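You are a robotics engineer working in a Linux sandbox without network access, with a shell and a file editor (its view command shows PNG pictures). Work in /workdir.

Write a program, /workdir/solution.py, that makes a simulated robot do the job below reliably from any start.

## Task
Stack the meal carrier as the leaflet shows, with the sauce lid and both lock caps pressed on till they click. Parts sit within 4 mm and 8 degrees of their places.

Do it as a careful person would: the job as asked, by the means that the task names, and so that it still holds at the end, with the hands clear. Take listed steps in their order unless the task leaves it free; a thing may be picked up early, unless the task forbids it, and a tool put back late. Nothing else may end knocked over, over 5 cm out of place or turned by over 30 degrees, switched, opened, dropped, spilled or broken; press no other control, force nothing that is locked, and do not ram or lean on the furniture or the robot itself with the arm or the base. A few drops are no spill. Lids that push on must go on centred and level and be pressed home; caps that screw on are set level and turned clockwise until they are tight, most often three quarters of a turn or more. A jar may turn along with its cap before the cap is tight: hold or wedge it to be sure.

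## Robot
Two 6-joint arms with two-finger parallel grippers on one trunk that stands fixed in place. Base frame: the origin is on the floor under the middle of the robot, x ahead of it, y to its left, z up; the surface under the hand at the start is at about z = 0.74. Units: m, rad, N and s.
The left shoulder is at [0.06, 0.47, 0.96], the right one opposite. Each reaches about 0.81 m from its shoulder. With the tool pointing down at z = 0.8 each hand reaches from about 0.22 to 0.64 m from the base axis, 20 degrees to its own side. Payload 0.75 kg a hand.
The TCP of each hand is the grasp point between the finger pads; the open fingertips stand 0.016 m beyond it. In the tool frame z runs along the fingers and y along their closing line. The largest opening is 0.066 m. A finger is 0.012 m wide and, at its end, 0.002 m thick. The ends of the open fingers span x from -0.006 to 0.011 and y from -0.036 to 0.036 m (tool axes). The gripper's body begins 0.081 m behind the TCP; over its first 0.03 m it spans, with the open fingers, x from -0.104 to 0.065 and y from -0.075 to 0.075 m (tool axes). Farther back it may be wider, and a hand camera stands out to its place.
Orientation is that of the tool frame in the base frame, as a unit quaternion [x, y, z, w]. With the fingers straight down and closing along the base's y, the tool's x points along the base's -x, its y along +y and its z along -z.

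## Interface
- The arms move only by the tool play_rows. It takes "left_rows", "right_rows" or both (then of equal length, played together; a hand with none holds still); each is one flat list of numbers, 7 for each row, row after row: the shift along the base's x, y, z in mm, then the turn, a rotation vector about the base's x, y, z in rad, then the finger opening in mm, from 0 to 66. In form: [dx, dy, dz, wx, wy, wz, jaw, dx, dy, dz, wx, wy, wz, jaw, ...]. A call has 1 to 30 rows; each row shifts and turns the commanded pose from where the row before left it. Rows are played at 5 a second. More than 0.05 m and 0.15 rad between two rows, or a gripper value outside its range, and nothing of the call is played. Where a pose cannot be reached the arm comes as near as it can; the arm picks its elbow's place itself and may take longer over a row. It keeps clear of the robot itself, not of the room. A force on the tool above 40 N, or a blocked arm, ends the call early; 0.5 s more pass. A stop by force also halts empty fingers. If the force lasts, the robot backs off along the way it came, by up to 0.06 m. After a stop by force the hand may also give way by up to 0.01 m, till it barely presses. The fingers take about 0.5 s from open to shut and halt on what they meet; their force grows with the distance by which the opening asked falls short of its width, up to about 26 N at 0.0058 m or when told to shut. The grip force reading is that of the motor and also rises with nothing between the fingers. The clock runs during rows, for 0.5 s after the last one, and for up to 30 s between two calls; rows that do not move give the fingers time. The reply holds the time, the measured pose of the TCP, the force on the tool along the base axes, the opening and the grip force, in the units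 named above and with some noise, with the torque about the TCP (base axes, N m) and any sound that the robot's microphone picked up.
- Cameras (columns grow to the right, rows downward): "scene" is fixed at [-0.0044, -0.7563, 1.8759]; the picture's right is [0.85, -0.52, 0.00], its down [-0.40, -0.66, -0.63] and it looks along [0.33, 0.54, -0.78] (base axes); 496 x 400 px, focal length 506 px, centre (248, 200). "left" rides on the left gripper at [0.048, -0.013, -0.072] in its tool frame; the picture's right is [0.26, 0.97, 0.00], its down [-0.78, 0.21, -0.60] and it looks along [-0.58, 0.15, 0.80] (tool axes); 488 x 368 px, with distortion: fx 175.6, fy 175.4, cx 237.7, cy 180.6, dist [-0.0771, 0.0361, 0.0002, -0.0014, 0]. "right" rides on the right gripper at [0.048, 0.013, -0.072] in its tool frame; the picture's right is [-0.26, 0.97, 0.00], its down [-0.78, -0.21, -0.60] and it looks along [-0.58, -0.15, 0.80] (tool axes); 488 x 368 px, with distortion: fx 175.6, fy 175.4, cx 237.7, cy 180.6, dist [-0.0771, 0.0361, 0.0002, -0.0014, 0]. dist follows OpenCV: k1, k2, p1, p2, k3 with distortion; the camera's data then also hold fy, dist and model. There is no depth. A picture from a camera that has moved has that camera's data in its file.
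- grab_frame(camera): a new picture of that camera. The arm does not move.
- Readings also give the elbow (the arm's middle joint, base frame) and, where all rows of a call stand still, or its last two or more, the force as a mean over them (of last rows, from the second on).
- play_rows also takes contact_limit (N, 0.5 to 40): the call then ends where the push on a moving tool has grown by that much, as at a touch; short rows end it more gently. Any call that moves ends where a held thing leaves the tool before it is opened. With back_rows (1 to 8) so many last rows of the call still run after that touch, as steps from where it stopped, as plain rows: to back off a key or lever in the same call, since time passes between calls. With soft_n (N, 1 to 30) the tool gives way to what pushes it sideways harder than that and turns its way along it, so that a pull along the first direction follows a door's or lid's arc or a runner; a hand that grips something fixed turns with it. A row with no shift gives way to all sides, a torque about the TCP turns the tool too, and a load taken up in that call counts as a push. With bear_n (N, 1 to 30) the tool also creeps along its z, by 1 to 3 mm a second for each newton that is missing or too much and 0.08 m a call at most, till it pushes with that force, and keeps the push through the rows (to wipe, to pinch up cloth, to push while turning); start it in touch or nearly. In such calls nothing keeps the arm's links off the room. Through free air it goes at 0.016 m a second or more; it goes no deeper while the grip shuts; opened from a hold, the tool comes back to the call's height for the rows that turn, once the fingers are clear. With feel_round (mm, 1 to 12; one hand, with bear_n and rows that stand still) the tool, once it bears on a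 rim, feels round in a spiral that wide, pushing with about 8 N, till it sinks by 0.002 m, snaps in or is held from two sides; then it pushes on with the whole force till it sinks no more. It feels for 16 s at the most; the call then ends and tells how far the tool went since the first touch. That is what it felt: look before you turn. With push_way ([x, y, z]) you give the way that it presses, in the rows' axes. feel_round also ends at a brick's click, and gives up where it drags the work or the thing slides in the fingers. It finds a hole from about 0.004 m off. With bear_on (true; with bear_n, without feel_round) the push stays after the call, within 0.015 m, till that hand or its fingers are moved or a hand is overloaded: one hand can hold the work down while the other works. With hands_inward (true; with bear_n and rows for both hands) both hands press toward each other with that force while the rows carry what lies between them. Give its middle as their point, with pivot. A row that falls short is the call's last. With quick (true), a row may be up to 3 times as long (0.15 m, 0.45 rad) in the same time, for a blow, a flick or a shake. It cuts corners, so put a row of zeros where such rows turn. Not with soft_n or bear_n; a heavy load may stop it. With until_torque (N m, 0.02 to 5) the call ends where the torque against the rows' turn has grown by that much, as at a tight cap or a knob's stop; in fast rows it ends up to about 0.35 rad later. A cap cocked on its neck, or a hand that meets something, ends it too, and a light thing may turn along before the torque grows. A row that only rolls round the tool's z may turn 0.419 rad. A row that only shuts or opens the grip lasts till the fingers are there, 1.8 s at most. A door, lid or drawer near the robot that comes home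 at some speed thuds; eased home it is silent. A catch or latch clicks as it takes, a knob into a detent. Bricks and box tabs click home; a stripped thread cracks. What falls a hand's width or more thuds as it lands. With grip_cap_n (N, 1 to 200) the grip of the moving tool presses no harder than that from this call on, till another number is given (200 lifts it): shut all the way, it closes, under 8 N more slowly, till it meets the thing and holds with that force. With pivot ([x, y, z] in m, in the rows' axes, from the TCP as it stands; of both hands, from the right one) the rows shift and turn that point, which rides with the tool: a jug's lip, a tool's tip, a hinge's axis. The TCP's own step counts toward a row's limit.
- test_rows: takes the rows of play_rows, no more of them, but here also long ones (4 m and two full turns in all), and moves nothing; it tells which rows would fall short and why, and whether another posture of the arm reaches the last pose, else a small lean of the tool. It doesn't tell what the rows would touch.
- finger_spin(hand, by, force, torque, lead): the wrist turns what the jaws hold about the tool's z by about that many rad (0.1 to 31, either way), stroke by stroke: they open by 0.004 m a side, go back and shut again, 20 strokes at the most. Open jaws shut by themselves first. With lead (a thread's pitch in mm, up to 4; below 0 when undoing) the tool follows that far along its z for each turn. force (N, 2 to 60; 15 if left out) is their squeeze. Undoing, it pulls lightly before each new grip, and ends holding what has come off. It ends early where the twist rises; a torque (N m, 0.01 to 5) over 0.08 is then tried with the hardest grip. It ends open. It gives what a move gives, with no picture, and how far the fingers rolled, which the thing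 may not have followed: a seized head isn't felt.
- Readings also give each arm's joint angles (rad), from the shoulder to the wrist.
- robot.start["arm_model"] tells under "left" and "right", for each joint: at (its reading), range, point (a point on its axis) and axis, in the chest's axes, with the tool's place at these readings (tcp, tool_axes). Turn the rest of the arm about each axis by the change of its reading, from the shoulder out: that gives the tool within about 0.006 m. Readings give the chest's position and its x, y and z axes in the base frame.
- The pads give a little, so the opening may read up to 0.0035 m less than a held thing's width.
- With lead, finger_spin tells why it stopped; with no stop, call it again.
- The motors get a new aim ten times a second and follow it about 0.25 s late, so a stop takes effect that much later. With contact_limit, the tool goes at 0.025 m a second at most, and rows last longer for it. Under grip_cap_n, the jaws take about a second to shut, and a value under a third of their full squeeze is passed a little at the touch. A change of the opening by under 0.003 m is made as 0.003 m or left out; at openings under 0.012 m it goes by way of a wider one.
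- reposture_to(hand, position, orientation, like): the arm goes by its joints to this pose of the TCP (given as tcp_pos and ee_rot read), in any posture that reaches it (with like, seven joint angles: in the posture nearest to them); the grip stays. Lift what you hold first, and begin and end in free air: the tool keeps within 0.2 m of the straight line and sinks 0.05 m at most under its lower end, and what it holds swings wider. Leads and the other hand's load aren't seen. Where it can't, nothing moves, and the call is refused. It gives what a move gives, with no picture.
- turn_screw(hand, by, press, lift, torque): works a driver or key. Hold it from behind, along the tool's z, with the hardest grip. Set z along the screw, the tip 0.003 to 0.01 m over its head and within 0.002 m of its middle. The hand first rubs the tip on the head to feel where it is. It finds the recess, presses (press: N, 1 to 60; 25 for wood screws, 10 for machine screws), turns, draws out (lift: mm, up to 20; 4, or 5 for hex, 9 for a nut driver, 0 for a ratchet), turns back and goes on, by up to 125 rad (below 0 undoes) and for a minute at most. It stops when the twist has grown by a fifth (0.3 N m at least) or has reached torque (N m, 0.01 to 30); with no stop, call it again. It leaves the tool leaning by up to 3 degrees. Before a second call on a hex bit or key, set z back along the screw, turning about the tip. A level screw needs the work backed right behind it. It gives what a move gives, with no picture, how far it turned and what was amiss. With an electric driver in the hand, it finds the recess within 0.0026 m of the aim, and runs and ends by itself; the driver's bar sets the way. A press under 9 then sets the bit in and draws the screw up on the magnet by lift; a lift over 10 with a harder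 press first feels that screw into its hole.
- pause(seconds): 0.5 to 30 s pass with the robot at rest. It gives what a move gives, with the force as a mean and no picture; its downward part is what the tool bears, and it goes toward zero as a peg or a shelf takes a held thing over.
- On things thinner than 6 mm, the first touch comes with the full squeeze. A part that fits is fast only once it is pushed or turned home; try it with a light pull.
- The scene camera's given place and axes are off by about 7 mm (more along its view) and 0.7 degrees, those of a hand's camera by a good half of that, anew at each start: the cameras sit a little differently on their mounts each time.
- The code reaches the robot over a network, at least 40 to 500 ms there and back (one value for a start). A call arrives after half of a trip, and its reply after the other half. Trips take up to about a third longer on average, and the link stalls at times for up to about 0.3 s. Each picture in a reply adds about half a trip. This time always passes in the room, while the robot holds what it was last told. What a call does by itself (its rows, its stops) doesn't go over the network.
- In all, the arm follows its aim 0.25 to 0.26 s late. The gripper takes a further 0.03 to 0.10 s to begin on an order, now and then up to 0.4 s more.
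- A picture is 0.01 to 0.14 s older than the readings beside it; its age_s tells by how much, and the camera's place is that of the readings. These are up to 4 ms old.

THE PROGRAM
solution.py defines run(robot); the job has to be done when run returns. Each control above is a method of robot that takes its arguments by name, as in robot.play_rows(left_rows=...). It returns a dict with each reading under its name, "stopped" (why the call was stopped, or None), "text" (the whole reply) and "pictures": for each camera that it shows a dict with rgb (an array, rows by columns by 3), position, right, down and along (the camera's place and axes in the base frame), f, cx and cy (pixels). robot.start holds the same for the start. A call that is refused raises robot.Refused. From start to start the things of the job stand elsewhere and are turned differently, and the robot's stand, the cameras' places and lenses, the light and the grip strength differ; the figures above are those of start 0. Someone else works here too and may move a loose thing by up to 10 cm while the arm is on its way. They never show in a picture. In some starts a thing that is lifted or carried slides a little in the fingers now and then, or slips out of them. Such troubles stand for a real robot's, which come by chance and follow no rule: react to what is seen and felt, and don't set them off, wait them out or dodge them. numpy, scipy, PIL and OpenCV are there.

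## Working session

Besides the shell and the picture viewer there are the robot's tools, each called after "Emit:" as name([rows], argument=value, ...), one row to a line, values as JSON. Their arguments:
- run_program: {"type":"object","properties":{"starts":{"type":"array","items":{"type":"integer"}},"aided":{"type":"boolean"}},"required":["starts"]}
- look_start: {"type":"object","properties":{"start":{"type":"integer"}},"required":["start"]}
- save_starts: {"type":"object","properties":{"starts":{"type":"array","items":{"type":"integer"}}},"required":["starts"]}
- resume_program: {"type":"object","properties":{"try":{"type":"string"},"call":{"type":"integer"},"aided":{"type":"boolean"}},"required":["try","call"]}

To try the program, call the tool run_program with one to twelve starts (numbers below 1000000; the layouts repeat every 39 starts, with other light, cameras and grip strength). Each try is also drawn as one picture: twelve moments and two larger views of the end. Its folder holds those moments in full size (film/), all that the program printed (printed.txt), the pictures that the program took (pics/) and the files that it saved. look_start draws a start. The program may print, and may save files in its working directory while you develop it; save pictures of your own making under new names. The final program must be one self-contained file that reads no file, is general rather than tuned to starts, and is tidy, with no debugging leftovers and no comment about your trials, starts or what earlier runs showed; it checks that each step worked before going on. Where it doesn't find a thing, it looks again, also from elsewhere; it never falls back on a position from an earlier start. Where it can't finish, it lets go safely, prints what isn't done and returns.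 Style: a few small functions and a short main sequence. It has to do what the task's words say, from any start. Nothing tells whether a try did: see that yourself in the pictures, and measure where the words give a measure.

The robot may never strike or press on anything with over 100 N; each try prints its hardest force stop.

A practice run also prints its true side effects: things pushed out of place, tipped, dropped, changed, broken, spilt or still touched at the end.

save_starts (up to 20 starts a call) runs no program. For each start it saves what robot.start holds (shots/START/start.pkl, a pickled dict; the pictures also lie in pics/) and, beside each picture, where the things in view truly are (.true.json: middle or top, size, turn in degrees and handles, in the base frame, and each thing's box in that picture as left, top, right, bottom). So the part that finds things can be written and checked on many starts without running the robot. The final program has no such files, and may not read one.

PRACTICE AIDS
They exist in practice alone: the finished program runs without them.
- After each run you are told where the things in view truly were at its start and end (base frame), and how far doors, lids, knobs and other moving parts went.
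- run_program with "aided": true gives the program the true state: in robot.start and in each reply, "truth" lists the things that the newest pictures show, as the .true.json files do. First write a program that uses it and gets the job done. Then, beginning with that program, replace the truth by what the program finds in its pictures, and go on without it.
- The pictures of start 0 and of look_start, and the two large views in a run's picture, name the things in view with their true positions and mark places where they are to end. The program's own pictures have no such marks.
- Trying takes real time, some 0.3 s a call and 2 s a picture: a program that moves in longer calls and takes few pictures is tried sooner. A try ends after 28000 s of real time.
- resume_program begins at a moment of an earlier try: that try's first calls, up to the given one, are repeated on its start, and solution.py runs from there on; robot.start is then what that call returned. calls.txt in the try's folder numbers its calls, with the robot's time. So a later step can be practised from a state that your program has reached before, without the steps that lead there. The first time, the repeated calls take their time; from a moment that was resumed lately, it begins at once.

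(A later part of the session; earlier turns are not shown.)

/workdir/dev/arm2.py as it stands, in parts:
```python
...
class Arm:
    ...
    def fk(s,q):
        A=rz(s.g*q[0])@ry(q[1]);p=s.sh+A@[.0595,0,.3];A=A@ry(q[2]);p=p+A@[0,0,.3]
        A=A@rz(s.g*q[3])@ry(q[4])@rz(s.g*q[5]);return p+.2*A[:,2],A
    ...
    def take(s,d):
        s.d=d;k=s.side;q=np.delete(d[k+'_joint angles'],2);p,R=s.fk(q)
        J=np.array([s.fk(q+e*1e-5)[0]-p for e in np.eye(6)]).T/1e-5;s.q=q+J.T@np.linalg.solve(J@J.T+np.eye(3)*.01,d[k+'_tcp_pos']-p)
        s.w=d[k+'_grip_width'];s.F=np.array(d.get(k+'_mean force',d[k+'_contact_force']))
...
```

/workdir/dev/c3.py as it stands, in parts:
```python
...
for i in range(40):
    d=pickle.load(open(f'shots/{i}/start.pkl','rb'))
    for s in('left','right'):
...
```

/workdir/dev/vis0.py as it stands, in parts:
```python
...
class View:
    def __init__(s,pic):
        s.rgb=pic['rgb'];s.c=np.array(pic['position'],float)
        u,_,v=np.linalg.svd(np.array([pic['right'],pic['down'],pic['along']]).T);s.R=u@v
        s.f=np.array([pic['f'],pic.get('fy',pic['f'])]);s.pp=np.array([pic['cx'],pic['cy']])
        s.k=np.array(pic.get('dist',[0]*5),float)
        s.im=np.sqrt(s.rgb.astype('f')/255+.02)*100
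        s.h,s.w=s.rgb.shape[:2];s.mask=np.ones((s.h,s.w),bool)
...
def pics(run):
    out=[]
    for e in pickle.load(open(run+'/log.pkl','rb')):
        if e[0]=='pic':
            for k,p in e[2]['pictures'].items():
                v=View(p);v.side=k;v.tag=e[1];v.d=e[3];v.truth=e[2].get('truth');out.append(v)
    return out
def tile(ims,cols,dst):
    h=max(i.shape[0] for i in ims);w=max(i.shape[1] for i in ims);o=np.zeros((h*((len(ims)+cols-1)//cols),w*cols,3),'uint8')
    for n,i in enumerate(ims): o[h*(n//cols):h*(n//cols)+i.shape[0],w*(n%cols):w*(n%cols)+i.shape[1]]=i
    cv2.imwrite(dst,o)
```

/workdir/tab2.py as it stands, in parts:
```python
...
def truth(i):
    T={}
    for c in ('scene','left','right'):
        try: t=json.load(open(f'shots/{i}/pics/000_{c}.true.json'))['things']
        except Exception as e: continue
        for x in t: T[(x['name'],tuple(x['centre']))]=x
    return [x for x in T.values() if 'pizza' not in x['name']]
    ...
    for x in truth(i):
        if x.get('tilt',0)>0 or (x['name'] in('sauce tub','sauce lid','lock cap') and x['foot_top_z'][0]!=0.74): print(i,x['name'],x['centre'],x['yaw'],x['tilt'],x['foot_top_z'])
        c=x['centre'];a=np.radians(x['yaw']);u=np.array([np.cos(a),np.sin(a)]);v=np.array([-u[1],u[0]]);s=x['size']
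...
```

View /workdir/v/a.png

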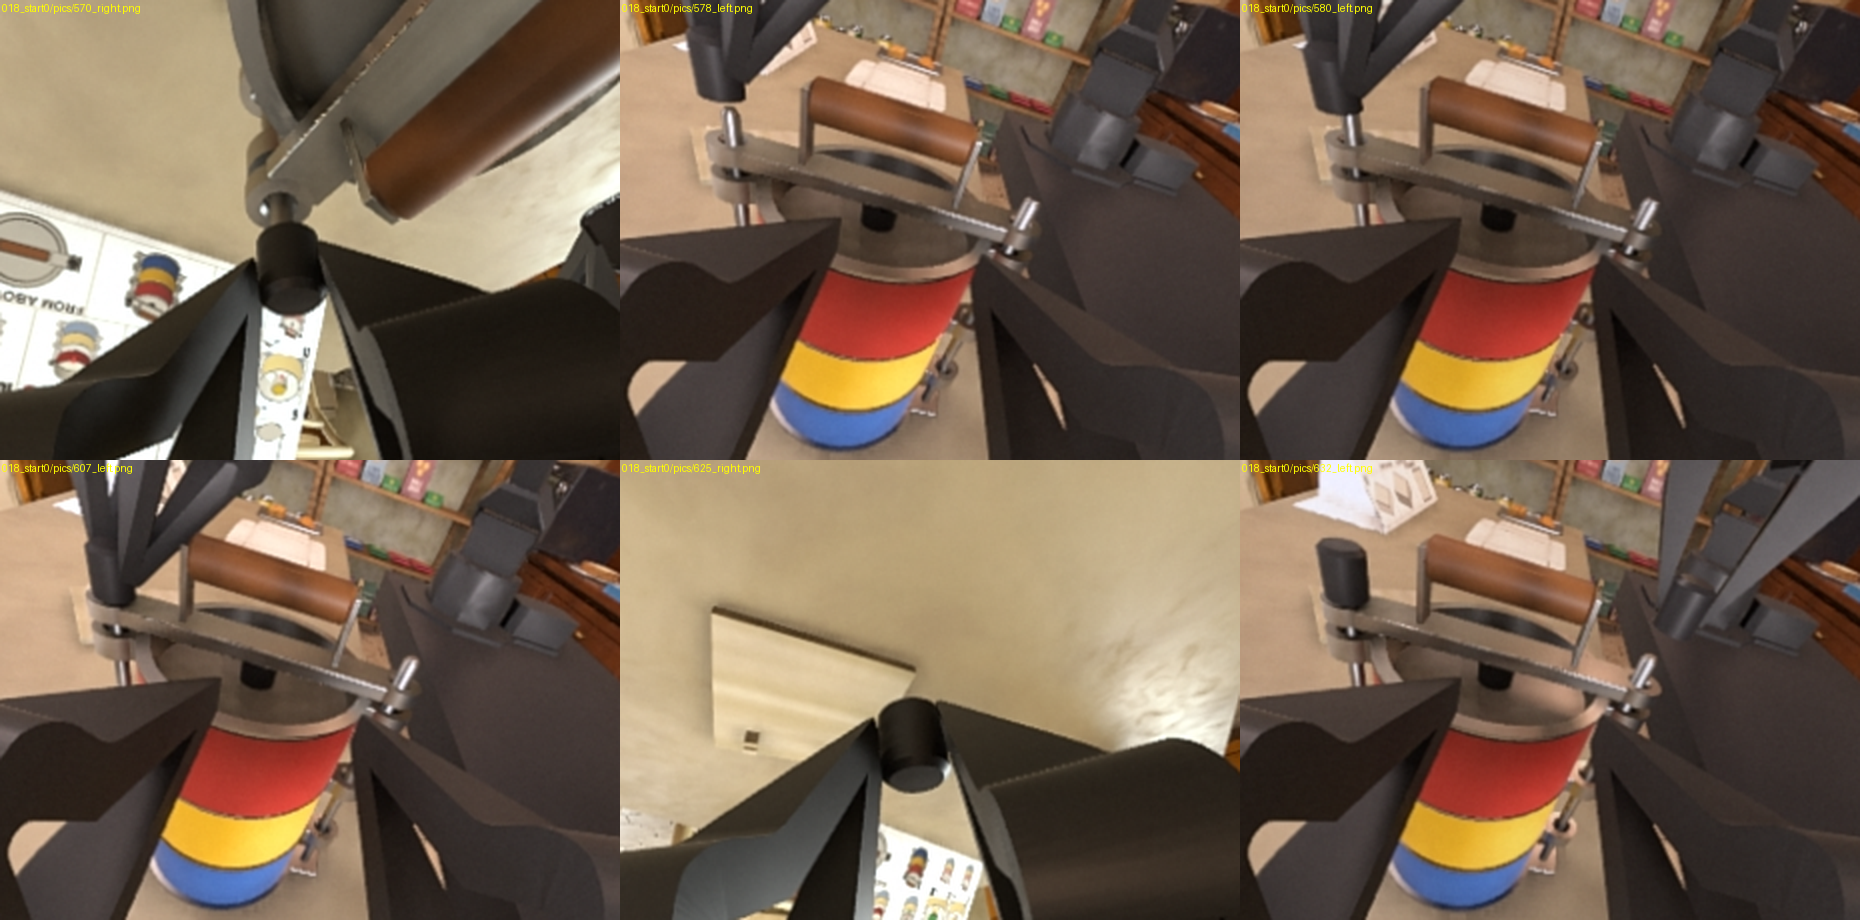

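```bash
cd /workdir && python - <<'E'
import sys;sys.path.insert(0,'dev')
from vis0 import *
from tab2 import truth
import collections
A=collections.defaultdict(list)
for i in range(39):
    for x in truth(i):
        c=x['centre'];A[x['name']].append([c[0],c[1],np.hypot(c[0]-.06,c[1]-.47),np.hypot(c[0]-.06,c[1]+.47),x['foot_top_z'][0]])
for k,v in A.items():
    v=np.array(v);print('%-22s n%3d x %.2f %.2f y %.2f %.2f best-arm max'%(k,len(v),v[:,0].min(),v[:,0].max(),v[:,1].min(),v[:,1].max()),np.sort(v[:,2:4].min(1))[-5:].round(2),'z',v[:,4].min())
import pickle
M=[]
for i in range(40):
    s=pickle.load(open(f'shots/{i}/start.pkl','rb'))
    for side in('left','right'):
        p,R=fk(side,np.array(s[side+'_joint angles']));v=View(s['pictures'][side]);M.append(np.r_[(p-s[side+'_tcp_pos'])*1e3,(v.c-s[side+'_tcp_pos'])@R*1e3,(R.T@v.R).ravel(),s[side+'_tcp_pos']])
M=np.array(M);np.set_printoptions(precision=3,suppress=True,linewidth=200);print(M[1::2].mean(0),M[1::2].std(0),M[::2].mean(0),M[:,-3:].min(0),M[:,-3:].max(0),sep='\n')
print(s['pictures']['left'].keys(),s['pictures']['left']['position'],s['pictures']['left']['right'])
V=pics('runs/012_start0')+pics('runs/010_start0')
def g(v):
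    im=(255*(v.rgb[...,::-1]/255.)**.45).astype('uint8');im=cv2.resize(im,None,fx=2,fy=2,interpolation=cv2.INTER_CUBIC)
    for x in range(0,488,50): cv2.line(im,(2*x,0),(2*x,12),(255,0,0));cv2.putText(im,str(x),(2*x,25),0,.4,(255,0,0))
    for y in range(0,368,50): cv2.line(im,(0,2*y),(12,2*y),(255,0,0));cv2.putText(im,str(y),(14,2*y+4),0,.4,(255,0,0))
    return im
tile([g(V[1]),g(V[-2])],2,'v/a.png');print(V[1].side,V[1].d['right_grip_width'],V[-2].d['right_grip_width'])
tile([g(V[0]),g(V[-1])],2,'v/b.png')
E
```

```text
carrier frame          n 39 x 0.35 0.61 y -0.12 0.14 best-arm max [0.65 0.66 0.68 0.68 0.69] z 0.74
blue carrier pot       n 39 x 0.26 0.45 y 0.08 0.41 best-arm max [0.47 0.48 0.48 0.48 0.5 ] z 0.74
yellow carrier pot     n 39 x 0.48 0.64 y 0.09 0.36 best-arm max [0.61 0.62 0.62 0.62 0.66] z 0.74
red carrier pot        n 39 x 0.32 0.57 y 0.30 0.54 best-arm max [0.47 0.49 0.49 0.49 0.53] z 0.74
carrier lid            n117 x 0.25 0.64 y -0.48 -0.02 best-arm max [0.64 0.65 0.66 0.71 0.72] z 0.74
pot divider            n 39 x 0.52 0.70 y -0.46 -0.20 best-arm max [0.59 0.6  0.62 0.63 0.66] z 0.749
sauce tub              n 39 x 0.28 0.77 y -0.53 0.08 best-arm max [0.7  0.72 0.72 0.72 0.72] z 0.738
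carrier handle         n 39 x 0.26 0.59 y -0.12 0.24 best-arm max [0.55 0.56 0.56 0.63 0.67] z 0.74
sauce lid              n 38 x 0.29 0.74 y -0.59 -0.02 best-arm max [0.68 0.69 0.69 0.7  0.7 ] z 0.738
lock cap               n 77 x 0.28 0.74 y -0.58 0.04 best-arm max [0.68 0.68 0.7  0.7  0.72] z 0.736
meal carrier leaflet   n  9 x 0.71 0.81 y -0.10 0.17 best-arm max [0.81 0.81 0.82 0.82 0.83] z 0.74
drying board           n 33 x 0.47 0.62 y -0.46 -0.20 best-arm max [0.52 0.54 0.56 0.57 0.58] z 0.74
[ -0.145   0.05   -0.294  48.428  12.844 -71.968  -0.257  -0.775  -0.577   0.966  -0.206  -0.153  -0.     -0.597   0.802   0.347  -0.214   1.034]
[0.242 0.262 0.26  0.224 0.184 0.151 0.001 0.001 0.001 0.    0.001 0.001 0.001 0.001 0.001 0.048 0.118 0.031]
[ -0.057   0.185  -0.254  48.389 -12.742 -72.429   0.256  -0.775  -0.577   0.967   0.206   0.153   0.     -0.597   0.802   0.337   0.111   1.018]
[ 0.263 -0.727  0.963]
[0.454 0.293 1.089]
dict_keys(['position', 'right', 'down', 'along', 'f', 'cx', 'cy', 'fy', 'dist', 'model', 'age_s', 'rgb']) [0.224 0.082 1.153] [-0.252  0.968  0.014]
left 0.066 0.066
```

View /workdir/v/a.png

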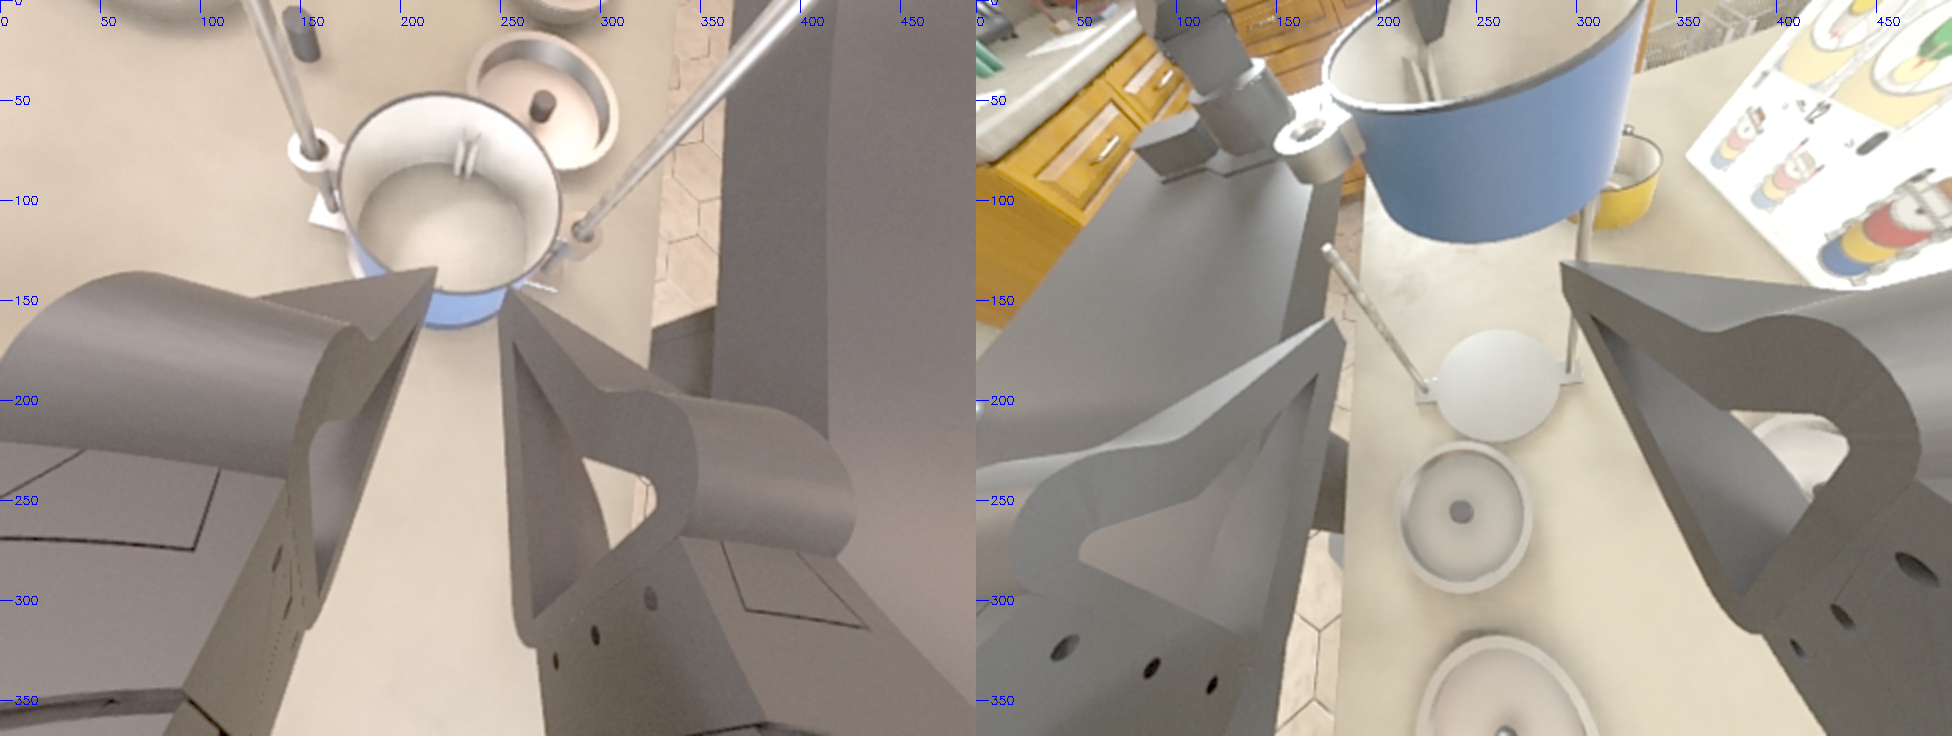

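```bash
cd /workdir; ls; ls dev; ls runs; cat dev/arm2.py
```

```text
dev
pics
runs
shots
solution.py
start0
tab.py
tab2.py
tab3.py
v
view.py
arm1.py
arm2.py
base.py
c1.py
c2.py
c3.py
c4.py
c5.py
e1.py
e2.py
e3.py
e4.py
fake.py
notes.py
p1.py
p10.py
p2.py
p3.py
p4.py
p5.py
p6.py
p7.py
p8.py
p9.py
vis0.py
002_start1
004_start0
005_start0
006_start0
006_start39
007_start0
008_start0
009_start0
010_start0
011_start0
012_start0
013_start0
014_start0
015_start0
016_start0
017_start0
018_start0
import numpy as np, pickle, cv2
from scipy.spatial.transform import Rotation as Rot
np.set_printoptions(precision=4,suppress=True,linewidth=200)
LOG=[]
def rv(v): return Rot.from_rotvec(v).as_matrix()
def vr(R): return Rot.from_matrix(R).as_rotvec()
def rz(a): return rv([0,0,a])
def ry(a): return rv([0,a,0])
rad=np.radians
def save(): pickle.dump(LOG,open('log.pkl','wb'))
BAND=np.array([2,12,7,1.5,2,1.5])*1e-3
KP=np.array([43,265,227,10.4,37,10.4])
CAL={'left':(rad([.73,.2,.15,-2.68,-2.41,1.07]),np.array([-7.8,-.4,2.3])*1e-3),'right':(rad([.72,.6,-.35,-2.76,1.88,-4.1]),np.array([5.1,2.3,2.7])*1e-3)}
class Arm:
    def __init__(s,robot,side):
        s.r=robot;s.side=side;s.g=-1 if side=='left' else 1;s.sh=np.array([.06,-.47*s.g,.96]);s.take(robot.start);s.jaw=66 if s.w>.064 else (0 if robot.start[side+'_grasp_force']>5 else s.w*1000)
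        s.off,s.base=CAL[side];s.sync();s.p,s.R=s.pose()
    def sync(s): s.sag=np.array([0,.02,.005,0,0,0]);s.c=s.q-s.sag
    def fk(s,q):
        A=rz(s.g*q[0])@ry(q[1]);p=s.sh+A@[.0595,0,.3];A=A@ry(q[2]);p=p+A@[0,0,.3]
        A=A@rz(s.g*q[3])@ry(q[4])@rz(s.g*q[5]);return p+.2*A[:,2],A
    def ik(s,p,R):
        W=np.array(p)-.2*R[:,2]-s.sh;L1,L2,a0=.30584,.3,.1958;c=(W@W-L1*L1-L2*L2)/(2*L1*L2)
        if c>1: return None
        b=np.arccos(c);az=np.arctan2(W[1],W[0]);q2=np.arctan2(np.hypot(W[0],W[1]),W[2])-np.arctan2(L2*np.sin(b),L1+L2*np.cos(b))-a0
        q5,q6,q7=Rot.from_matrix((rz(az)@ry(q2+b+a0)).T@R).as_euler('ZYZ')
        return np.array([s.g*az,q2,b+a0,s.g*q5,q6,s.g*q7])
    def take(s,d):
        s.d=d;k=s.side;q=np.delete(d[k+'_joint angles'],2);p,R=s.fk(q)
        J=np.array([s.fk(q+e*1e-5)[0]-p for e in np.eye(6)]).T/1e-5;s.q=q+J.T@np.linalg.solve(J@J.T+np.eye(3)*.01,d[k+'_tcp_pos']-p)
        s.w=d[k+'_grip_width'];s.F=np.array(d.get(k+'_mean force',d[k+'_contact_force']))
    def pose(s): p,R=s.fk(s.q+s.off);return p+s.base,R
    def solve(s,p,R):
        q=s.ik(np.array(p)-s.base,R)
        if q is None or abs(q[5]-s.off[5])>3.03 or q[1]>1.2 or abs(q[3])>3 or not .1<q[4]<2.15: print('BAD',p,q);raise RuntimeError
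        return q-s.off
    def send(s,C,rest=1,**kw):
        P=[s.fk(q) for q in [s.c]+C];q0=s.q;odd=False
        rows=[[*((b[0]-c[0])*1000),*vr(b[1]@c[1].T),s.jaw] for c,b in zip(P,P[1:])]+[[0]*6+[s.jaw]]*rest
        if C: s.c=C[-1]
        for i in range(0,len(rows),30):
            d=s.r.play_rows(**{s.side+'_rows':[float(x) for r in rows[i:i+30] for x in r]},**kw);s.take(d)
            x=[l for l in d['text'].split('\n') if not l.startswith(('clock','left_','right_','chest','left joints allow','right joints allow','stops so far'))]
            if x or d['stopped']: print('   !!',[l[:150] for l in x])
            odd=d['stopped'] or 'out of reach' in d['text'] or 'bear_n' in kw or 'soft_n' in kw
            if odd: break
        LOG.append(('rows',s.side,d,s.c,q0,s.q,bool(odd)))
        if odd: s.sync()
        return not odd
    def follow(s,Q,step=.045,**kw):
        C=[];lead=s.c-s.q+s.sag;prev=s.q;c=s.c
        for q in Q:
            moving=abs(q-prev)>(.0008 if len(Q)==1 else .0004);lead=np.where(moving,np.sign(q-prev)*BAND,lead);c1=q-s.sag+lead;prev=q;n=1
            if len(Q)==1: c1=np.where(moving,c1,c)
            while True:
                S=[c+(c1-c)*t for t in np.linspace(0,1,n+1)];P=[s.fk(x) for x in S]
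                if all(np.linalg.norm(b[0]-a[0])<step and np.linalg.norm(vr(b[1]@a[1].T))<.145 for a,b in zip(P,P[1:])): break
                n+=1
            C+=S[1:];c=c1
        if s.send(C,**kw): s.sag+=np.where(moving,.6*(lead-(s.c-s.q+s.sag)),0)
    def go(s,p,R=None,tol=None,line=None,**kw):
        R=s.R if R is None else R;s.R=R;p=np.array(p,float);s.p=p;q=s.solve(p,R);p0,R0=s.pose();Q=[q]
        if line: n=int(np.linalg.norm(p-p0)/line)+1;Q=[s.solve(p0+(p-p0)*t,rv(vr(R@R0.T)*t)@R0) for t in np.arange(1,n+1)/n]
        s.follow(Q,**kw);E=[(s.pose()[0]-p)*1000]
        while tol and np.linalg.norm(E[-1]*[1,1,.25])>tol and len(E)<6: s.nudge(p-s.pose()[0],vr(R@s.pose()[1].T));E.append((s.pose()[0]-p)*1000)
        print(s.side[0],s.d['clock'],p,'err',*[e.round(1) for e in E],np.degrees(vr(s.pose()[1]@R.T)).round(1),'F',s.F.round(0),'w',s.w)
    def jac(s):
        p,R=s.fk(s.q+s.off);return np.array([np.r_[a-p,vr(B@R.T)]/1e-5 for a,B in (s.fk(s.q+s.off+d*1e-5) for d in np.eye(6))]).T
    def nudge(s,dp,dw):
        W=1/np.array([.0003,.0003,.002,.008,.008,.006]);J=s.jac()*W[:,None];e=np.r_[dp,dw]*W;best=None
        for use,pen in (([0,3,4,5],0),([0,1,3,4,5],4),([0,2,3,4,5],5),([0,1,2,3,4,5],9)):
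            dq=np.zeros(6);dq[use]=np.linalg.lstsq(J[:,use],e,rcond=None)[0];c=((J@dq-e)**2).sum()+pen
            if best is None or c<best[0]: best=c,dq
        s.follow([s.q+best[1]],rest=1)
    def push(s,F,depth=0,n=5,**kw):
        q=s.solve(s.p-Z*depth,s.R);t=s.jac()[:3].T@[0,0,-F]/KP;c=q-s.sag+t+np.clip(t+q-s.q,-BAND,BAND)
        s.send([s.c+(c-s.c)*k/n for k in range(1,n+1)],rest=2,**kw);print('push',F,((s.pose()[0]-s.p)*1000).round(1),s.F)
    def up(s,h,line=.02,**kw): s.go(s.p+[0,0,h],line=line,**kw)
    def grip(s,jaw,**kw):
        s.jaw=jaw;s.send([],rest=3,**kw);print(s.side,'grip',jaw,s.w,s.d[s.side+'_grasp_force'])
    def pic(s,tag='',cam=None,show=()):
        d=s.r.grab_frame(camera=cam or s.side);LOG.append(('pic',tag,d,s.d));s.T={}
        for x in d.get('truth') or []:
            s.T[x['name']]=x
            if any(k in x['name'] for k in show): print('  T',tag,x['name'],x['centre'],x['yaw'],x['tilt'],x['foot_top_z'])
        return d
    def az(s,p): return np.degrees(np.arctan2(p[1]-s.sh[1],p[0]-s.sh[0]))
def tool(az,tilt=0,roll=0): return rz(rad(az))@ry(np.pi-rad(tilt))@rz(rad(roll))
def U(a): return np.array([np.cos(rad(a)),np.sin(rad(a)),0])
Z=np.array([0,0,1.])
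def watch(a,P,az,el,dist,back=15):
    "camera on top of the tool, P seen along azimuth az, el degrees downward"
    R=tool(az,90-el,180)@ry(rad(back));d=tool(az,90-el,180)[:,2]
    a.go(np.array(P)-d*dist-R@[.048,.013*a.g,-.072],R,rest=2)
def align(A,O,name,xy,yaw=None,z=None,tol=.7,n=2,tag=''):
    for i in range(n):
        O.pic(tag,show=[name,'frame']);t=O.T.get(name)
        if t is None: A.pic(tag,show=[name,'frame']);t=A.T[name]
        p,R=A.pose();c=np.array(t['centre']);dy=0 if yaw is None else (yaw-t['yaw']+90)%180-90
        c1=np.array([*xy,c[2] if z is None or i<n-1 else c[2]+z-t['foot_top_z'][0]]);D=rz(rad(dy))
        A.go(c1+D@(p-c),D@A.R,tol=tol,line=.02)

def pick(A,p,Q,jaw=66,h=.15):
    A.jaw=jaw;p=np.array(p)+Z*0;A.go(p+Z*h,Q);A.go(p+Z*.03,line=.03,tol=1);A.go(p,line=.015,tol=1.5);A.grip(0);A.up(h,.02)
def where(O,name='carrier frame'):
    O.pic();t=O.T[name];return np.array([*t['centre'][:2],0]),t['yaw']
def lid(L,R,xy,top,off=[0,0,0]):
    F,yaw=where(L);az=R.az(xy)+(50 if xy[0]<.4 else 0);Q=tool(az,25,0);pick(R,np.array([*xy,.747])-Q[:,2]*.016,Q,40);Q=tool(yaw+90,25,0);t=F-Q[:,2]*.016+off
    R.go(t+Z*.975-U(90)*.06,Q);R.go(t+Z*.975,Q);R.go(t+Z*(top-.009+.025),line=.02,tol=1);R.pic('lid own');L.pic('lid',show=['frame']);R.up(-.027,.005,contact_limit=8);R.grip(40);R.go(R.p-Q[:,2]*.08,line=.03);R.pic('lid done')
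    print([(x['centre'],x['tilt'],x['foot_top_z']) for x in LOG[-1][2]['truth'] if x['name']=='carrier lid' and x['centre'][2]>.77])
def pot(L,R,N,xy,dirn,top):
    R.go([.33,-.22,1.02],tool(70,30,90));watch(R,[.36,0,.94],90,25,.19,12);F,yaw=where(R)
    L.go([.35,.3,1.05],tool(0,0,0))
    pick(L,np.array([*xy,.791])+U(dirn)*.056,tool(dirn-90,0,0),30,.12);L.go([.38,.2,1.01],tool(yaw,0,0));L.go(F+U(yaw+90)*.056+Z*1.005,tool(yaw,0,0))
    align(L,R,N,F[:2],yaw,z=.918);R.pic('above',show=[N]);L.up(-.03,.004);R.pic('in',show=['frame',N]);L.up(top-.888+.008,.008);L.up(-.012,.004,contact_limit=8)
    L.grip(20);L.up(.06,.015);L.go(L.p+[-.02,.1,.08],line=.04);R.pic('end',show=['frame',N]);R.go([.3,-.25,1.05],tool(60,20,90))
    watch(L,F+Z*(top+.05),-90,50,.19,12)
```

```bash
cd /workdir; cat dev/vis0.py; cat dev/c1.py; cat dev/c2.py; cat dev/c4.py; cat view.py; cat tab2.py
```

```text
import numpy as np, cv2, pickle, sys
sys.path.insert(0,'/workdir/dev');sys.path.insert(0,'/workdir')
from base import *
class View:
    def __init__(s,pic):
        s.rgb=pic['rgb'];s.c=np.array(pic['position'],float)
        u,_,v=np.linalg.svd(np.array([pic['right'],pic['down'],pic['along']]).T);s.R=u@v
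        s.f=np.array([pic['f'],pic.get('fy',pic['f'])]);s.pp=np.array([pic['cx'],pic['cy']])
        s.k=np.array(pic.get('dist',[0]*5),float)
        s.im=np.sqrt(s.rgb.astype('f')/255+.02)*100
        s.h,s.w=s.rgb.shape[:2];s.mask=np.ones((s.h,s.w),bool)
    def proj(s,P,c=None,R=None):
        Q=(np.asarray(P)-(s.c if c is None else c))@(s.R if R is None else R)
        z=np.maximum(Q[...,2],1e-3);x,y=Q[...,0]/z,Q[...,1]/z;r=np.minimum(x*x+y*y,4.5);k=s.k
        g=1+r*(k[0]+r*k[1])
        return np.stack([x*g+2*k[2]*x*y+k[3]*(r+2*x*x),y*g+k[2]*(r+2*y*y)+2*k[3]*x*y],-1)*s.f+s.pp+OFF
    def ray(s,uv):
        K=np.array([[s.f[0],0,s.pp[0]+OFF],[0,s.f[1],s.pp[1]+OFF],[0,0,1]])
        x=cv2.undistortPointsIter(np.array(uv,float).reshape(-1,1,2),K,s.k,None,None,(3,50,1e-9)).reshape(-1,2)
        d=np.c_[x,np.ones(len(x))]@s.R.T;return d/np.linalg.norm(d,axis=1)[:,None]
    def samp(s,uv,im=None):
        uv=uv.astype('f');return cv2.remap(s.im if im is None else im,uv[...,0],uv[...,1],cv2.INTER_LINEAR,borderMode=cv2.BORDER_REPLICATE)
    def ok(s,uv):
        i=np.round(uv).astype(int);g=(i[...,0]>2)&(i[...,0]<s.w-3)&(i[...,1]>2)&(i[...,1]<s.h-3)
        return g&s.mask[np.clip(i[...,1],0,s.h-1),np.clip(i[...,0],0,s.w-1)]
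OFF=-.5
def circ(c,r,n=48,ax=np.eye(3)):
    a=np.arange(n)*2*np.pi/n;d=np.outer(np.cos(a),ax[:,0])+np.outer(np.sin(a),ax[:,1]);t=np.outer(-np.sin(a),ax[:,0])+np.outer(np.cos(a),ax[:,1])
    return np.array(c)+r*d,t
def seg(a,b,n=12):
    a,b=np.array(a,float),np.array(b,float);return a+np.outer((np.arange(n)+.5)/n,b-a),np.tile((b-a)/np.linalg.norm(b-a),(n,1))
def normals(v,P,T,c=None,R=None):
    u=v.proj(P,c,R);t=v.proj(P+T*1e-4,c,R)-u;t/=np.linalg.norm(t,axis=-1,keepdims=True)+1e-12
    return u,np.stack([t[...,1],-t[...,0]],-1)
def edges(v,u,n,rng,kind=None,sig=None):
    st=np.arange(-rng-2,rng+2.01,.5);t=np.stack([-n[:,1],n[:,0]],1)
    pr=sum(v.samp(u[:,None]+st[None,:,None]*n[:,None]+k*t[:,None]) for k in(-1,0,1))/3
    g=np.linalg.norm(pr[:,5:-3]-pr[:,3:-5]+.5*(pr[:,6:-2]-pr[:,2:-6]),axis=2)/2
    if kind is not None:
        y=pr.mean(2);val=np.maximum(0,np.minimum(y[:,8:],y[:,:-8])-y[:,4:-4])+0.2*np.maximum(0,(y[:,8:]+y[:,:-8])/2-y[:,4:-4])
        g=np.where(kind[:,None]==1,val,g)
    st=st[4:-4];pk=(g[:,1:-1]>=g[:,2:])&(g[:,1:-1]>g[:,:-2])
    sc=np.where(pk,np.sqrt(g[:,1:-1])*np.exp(-.5*(st[1:-1]/(sig or rng*.7))**2),0);i=sc.argmax(1)+1;a=np.arange(len(u))
    l,m,r=g[a,i-1],g[a,i],g[a,i+1];o=st[i]+.25*(l-r)/np.minimum(l-2*m+r,-1e-6)
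    return o,np.where(sc.max(1)>0,m,0)
def draw(v,P,k=2,c=None,R=None,im=None,col=(0,255,0)):
    if im is None: im=cv2.resize(v.rgb[...,::-1],None,fx=k,fy=k,interpolation=cv2.INTER_CUBIC)
    for p in (v.proj(P,c,R)+.5)*k-.5:
        if np.abs(p).max()<1e4: cv2.circle(im,(int(round(p[0])),int(round(p[1]))),1,col,-1)
    return im
def pics(run):
    out=[]
    for e in pickle.load(open(run+'/log.pkl','rb')):
        if e[0]=='pic':
            for k,p in e[2]['pictures'].items():
                v=View(p);v.side=k;v.tag=e[1];v.d=e[3];v.truth=e[2].get('truth');out.append(v)
    return out
def tile(ims,cols,dst):
    h=max(i.shape[0] for i in ims);w=max(i.shape[1] for i in ims);o=np.zeros((h*((len(ims)+cols-1)//cols),w*cols,3),'uint8')
    for n,i in enumerate(ims): o[h*(n//cols):h*(n//cols)+i.shape[0],w*(n%cols):w*(n%cols)+i.shape[1]]=i
    cv2.imwrite(dst,o)
from vis0 import *
from tab2 import truth
def model(T):
    E=[]
    for x in T:
        c=np.array(x['centre'][:2]);n=x['name'];z=x['foot_top_z'][1];a=np.radians(x['yaw']);u=np.array([np.cos(a),np.sin(a)])
        if n=='carrier lid': E+=[(*circ([*c,.756],.0585,60),0),(*circ([*c,.756],.007,8),0)]
        if n.endswith('carrier pot'): E+=[(*circ([*c,.7945],.0563,60),1)]
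        if n=='sauce tub': E+=[(*circ([*c,z],.0185,24),0)]
        if n=='sauce lid': E+=[(*circ([*c,z-.002],.0235,24),0)]
        if n=='lock cap': E+=[(*circ([*c,z-.006],.01,12),0)]
        if n=='carrier frame':
            E+=[(*circ([*c,.743],.061,40),0)]
            for g in(1,-1): E+=[(*seg([*(c+g*.071*u),.75],[*(c+g*.071*u),.935],20),1)]
    return np.vstack([e[0] for e in E]),np.vstack([e[1] for e in E]),np.concatenate([[e[2]]*len(e[0]) for e in E])
if __name__=='__main__':
    V=pics('runs/006_start0');P,T,K=model(truth(0))
    tile([draw(V[i],P,1.3) for i in (0,1,2,4,6,7,9,18,19,20,24,26)],3,'v/a.png')
from c1 import *
def score(v,P,T,c,R,G):
    u,n=normals(v,P,T,c,R);ok=v.ok(u)&(((P-c)@R[:,2])>.03)
    j=v.samp(u[None],G)[0];e=j[:,0]*n[:,0]**2+2*j[:,1]*n[:,0]*n[:,1]+j[:,2]*n[:,1]**2
    return ((e-.5*(j[:,0]+j[:,2]))*ok).sum()
def tensor(v,s):
    im=cv2.GaussianBlur(v.im,(0,0),.8);gx=cv2.Sobel(im,-1,1,0)/8;gy=cv2.Sobel(im,-1,0,1)/8
    J=np.stack([(gx*gx).sum(2),(gx*gy).sum(2),(gy*gy).sum(2)],-1);J/=(J[...,:1]+J[...,2:]+6);J*=v.mask[...,None]
    return cv2.GaussianBlur(J,(0,0),s)
def pose(v,x,p): R=rv(x[:3]);return p+R@(v.c0-p)+x[3:],R@v.R0
def refine(v,P,T,K,x,p,rngs=(6,4,3,2,2),prior=np.array([.06]*3+[.008]*3)):
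    for rng in rngs:
        c,R=pose(v,x,p);u,n=normals(v,P,T,c,R);ok=v.ok(u)&(((P-c)@R[:,2])>.03)&(np.linalg.norm(P-c,axis=1)<.6)
        Pk,u,n=P[ok],u[ok],n[ok]
        if len(u)<10: return x,0,np.eye(6),0
        o,m=edges(v,u,n,rng,K[ok]);J=np.stack([((v.proj(Pk,*pose(v,x+d*1e-5,p))-u)*n).sum(1)/1e-5 for d in np.eye(6)],1)
        dx=np.zeros(6)
        for it in range(4):
            r=o-J@dx;w=np.minimum(m/4,1)/(1+(r/(rng*.25))**2)**2
            H=J.T@(J*w[:,None])/.7+np.diag(prior**-2.);dx=np.linalg.solve(H,J.T@(w*o)/.7-x/prior**2)
        x=x+dx
    return x,w.sum(),np.linalg.inv(H),len(w)
def masks(V):
    for s in('left','right'):
        A=np.array([v.rgb.max(2) for v in V if v.side==s and v.d[s+'_grip_width']>.06]);m=np.percentile(A,65,axis=0)<110
        m=cv2.morphologyEx(m.astype('uint8'),cv2.MORPH_OPEN,np.ones((3,3)));m=cv2.dilate(m,np.ones((9,9)))==0
        for v in V:
            if v.side==s: v.mask=m
if __name__=='__main__':
    run=sys.argv[1];V=pics(run);P,T,K=model(truth(0));masks(V);rng=np.random.default_rng(0);res=[];ims=[]
    for i,v in enumerate(V[:-8]):
        if v.side=='scene': continue
        v.c0,v.R0=v.c,v.R;p=np.array(v.d[v.side+'_tcp_pos']);G=tensor(v,2.5)
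        X=rng.normal(size=(3000,6))*([.04]*3+[.005]*3);S=np.array([score(v,P,T,*pose(v,x,p),G) for x in X])
        best=max((refine(v,P,T,K,X[j],p) for j in np.argsort(-S)[:25]),key=lambda b:b[1])
        x=best[0];c,R=pose(v,x,p);q=np.array(v.d[v.side+'_joint angles'])
        print(i,v.side,np.round(q[[0,1,3,4,5,6]],2),np.round(np.degrees(x[:3]),2),np.round(x[3:]*1000,1),'n %d/%d'%(best[1],best[3]),np.round(np.sqrt(np.diag(best[2]))*([57]*3+[1000]*3),1),flush=True)
        res.append((i,v.side,q,p,v.c0,v.R0,c,R,best));ims.append(draw(v,P,.8,c,R))
    pickle.dump(res,open(run+'/fit.pkl','wb'));tile(ims[::2],5,'v/a.png')
from c2 import *
def chain(side,q):
    g=-1 if side=='left' else 1
    A=rz(g*q[0]);p0=SH[side];ax=[np.array([0,0,g]),A[:,1]];pt=[p0,p0]
    A=A@ry(q[1]);p=p0+A@[.0595,0,.3];ax.append(A[:,1]);pt.append(p);A=A@ry(q[3]);p=p+A@[0,0,.3]
    ax.append(g*A[:,2]);A=A@rz(g*q[4]);ax.append(A[:,1]);A=A@ry(q[5]);ax.append(g*A[:,2]);pt+=[p,p,p]
    return np.array(ax),np.array(pt),p+.2*A[:,2]
def grav(side,q):
    ax,pt,tcp=chain(side,q);M=[((pt[1]+pt[2])/2,.8,1),((pt[2]+pt[3])/2,.75,2),(pt[3]+(tcp-pt[3])*.45,.75,5)]
    return np.array([sum(np.cross(c-pt[j],[0,0,-9.8*m])@ax[j] for c,m,l in M if l>=j) for j in range(6)])
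def corr(side,q,x,c,R,sg):
    ax,pt,_=chain(side,q);t=grav(side,q);d=x[:6]+x[12:18]*t+x[21:27]*sg
    c=c+R@x[9:12];R=R@rv(x[6:9])
    for j in range(5,-1,-1):
        Q=rv(ax[j]*d[j]);c=pt[j]+Q@(c-pt[j]);R=Q@R
    return c+x[18:21],R
if __name__=='__main__':
  from scipy.optimize import least_squares
  for run in sys.argv[1:]:
    res=pickle.load(open(run+'/fit.pkl','rb'))
    for side in('left','right'):
      D=[r for r in res if r[1]==side]
      for name,sig in (('off+cam',[.05]*6+[.006]*3+[.003]*3+[1e-7]*15),('+grav',[.05]*6+[.006]*3+[.003]*3+[.003]*6+[1e-7]*9),('+base',[.05]*6+[.006]*3+[.003]*3+[.003]*6+[.004]*3+[1e-7]*6),('+lash',[.05]*6+[.006]*3+[.003]*3+[.003]*6+[.004]*3+[.005]*6)):
        sig=np.array(sig)
        def f(y,raw=False):
            x=y*sig;o=[];pq=None
            for i,_,q,p,c0,R0,c,R,b in D:
                sg=np.sign(q-pq)[[0,1,3,4,5,6]] if pq is not None else np.zeros(6);pq=q
                c1,R1=corr(side,q,x,c0,R0,sg);w=vr(R1@R0.T);e=np.r_[w,c1-p-rv(w)@(c0-p)]-b[0]
                C=b[2]*4+np.diag([.001]*3+[.0003]*3)**2
                o.append(e if raw else np.linalg.solve(np.linalg.cholesky(C),e))
            return np.array(o) if raw else np.r_[np.concatenate(o),y]
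        s=least_squares(f,np.zeros(27),loss='soft_l1');x=s.x*sig;e=f(s.x,1)
        print(run,side,name,'cost %.1f'%s.cost,'off',np.degrees(x[:6]).round(2),'cam',np.degrees(x[6:9]).round(2),(x[9:12]*1e3).round(1),'g',(x[12:18]*1e3).round(1),'b',(x[18:21]*1e3).round(1),'l',np.degrees(x[21:]).round(2),'med',(np.median(abs(e),0)*([57]*3+[1e3]*3)).round(2))
import sys
from PIL import Image
def up(src, dst, k=2, box=None, rot=0):
    im=Image.open(src).convert('RGB')
    if box: im=im.crop(box)
    if rot: im=im.rotate(rot,expand=True)
    im.resize((int(im.width*k),int(im.height*k)),Image.LANCZOS).save(dst)
def sheet(srcs,dst,cols=3,k=1,box=None):
    from PIL import ImageDraw
    ims=[Image.open(s).convert('RGB') for s in srcs]
    if box: ims=[i.crop(box) for i in ims]
    ims=[i.resize((int(i.width*k),int(i.height*k)),Image.LANCZOS) for i in ims]
    w=max(i.width for i in ims);h=max(i.height for i in ims)
    o=Image.new('RGB',(w*cols,h*((len(ims)+cols-1)//cols)))
    for n,i in enumerate(ims):
        ImageDraw.Draw(i).text((2,2),'/'.join(srcs[n].split('/')[-3:]),fill=(255,255,0))
        o.paste(i,(w*(n%cols),h*(n//cols)))
    o.save(dst)
import json,glob,pickle,collections,numpy as np
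import cv2
def truth(i):
    T={}
    for c in ('scene','left','right'):
        try: t=json.load(open(f'shots/{i}/pics/000_{c}.true.json'))['things']
        except Exception as e: continue
        for x in t: T[(x['name'],tuple(x['centre']))]=x
    return [x for x in T.values() if 'pizza' not in x['name']]
if __name__=='__main__':
  W=400;H=330
  im=np.full((H*7,W*6,3),255,np.uint8)
  col={'blue':(255,0,0),'yellow':(0,200,230),'red ':(0,0,255)}
  for i in range(40):
    ox,oy=W*(i%6),H*(i//6)
    P=lambda x,y:(int(ox+W/2-y*300),int(oy+H-(x+0.05)*300))
    cv2.putText(im,str(i),(ox+5,oy+20),0,0.7,(0,0,0),2)
    cv2.rectangle(im,(ox,oy),(ox+W,oy+H),(0,0,0))
    for s in (1,-1):
        cv2.circle(im,P(.06,.47*s),4,(0,0,0),-1)
    for x in truth(i):
        if x.get('tilt',0)>0 or (x['name'] in('sauce tub','sauce lid','lock cap') and x['foot_top_z'][0]!=0.74): print(i,x['name'],x['centre'],x['yaw'],x['tilt'],x['foot_top_z'])
        c=x['centre'];a=np.radians(x['yaw']);u=np.array([np.cos(a),np.sin(a)]);v=np.array([-u[1],u[0]]);s=x['size']
        cc=(90,90,90)
        for k in col:
            if x['name'].startswith(k): cc=col[k]
        if x['name']=='sauce lid': cc=(0,170,0)
        if x['name']=='sauce tub': cc=(0,140,255)
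        if x['name']=='lock cap': cc=(0,0,0)
        if 'pot' in x['name'] and 'div' not in x['name'] or 'frame' in x['name']:
            cv2.circle(im,P(*c[:2]),int(s[1]*150),cc,2)
            for g in(1,-1): cv2.circle(im,P(*(c[:2]+g*u*.071)),4,cc,2)
        elif abs(s[0]-s[1])<1e-3: cv2.circle(im,P(*c[:2]),int(s[1]*150),cc,2)
        else:
            cv2.polylines(im,[np.array([P(*(c[:2]+u*s[0]/2*g+v*s[1]/2*h)) for g,h in((1,1),(1,-1),(-1,-1),(-1,1))])],True,cc,1)
  cv2.imwrite('v/a.png',im[:H*4]);cv2.imwrite('v/b.png',im[H*4:])
```

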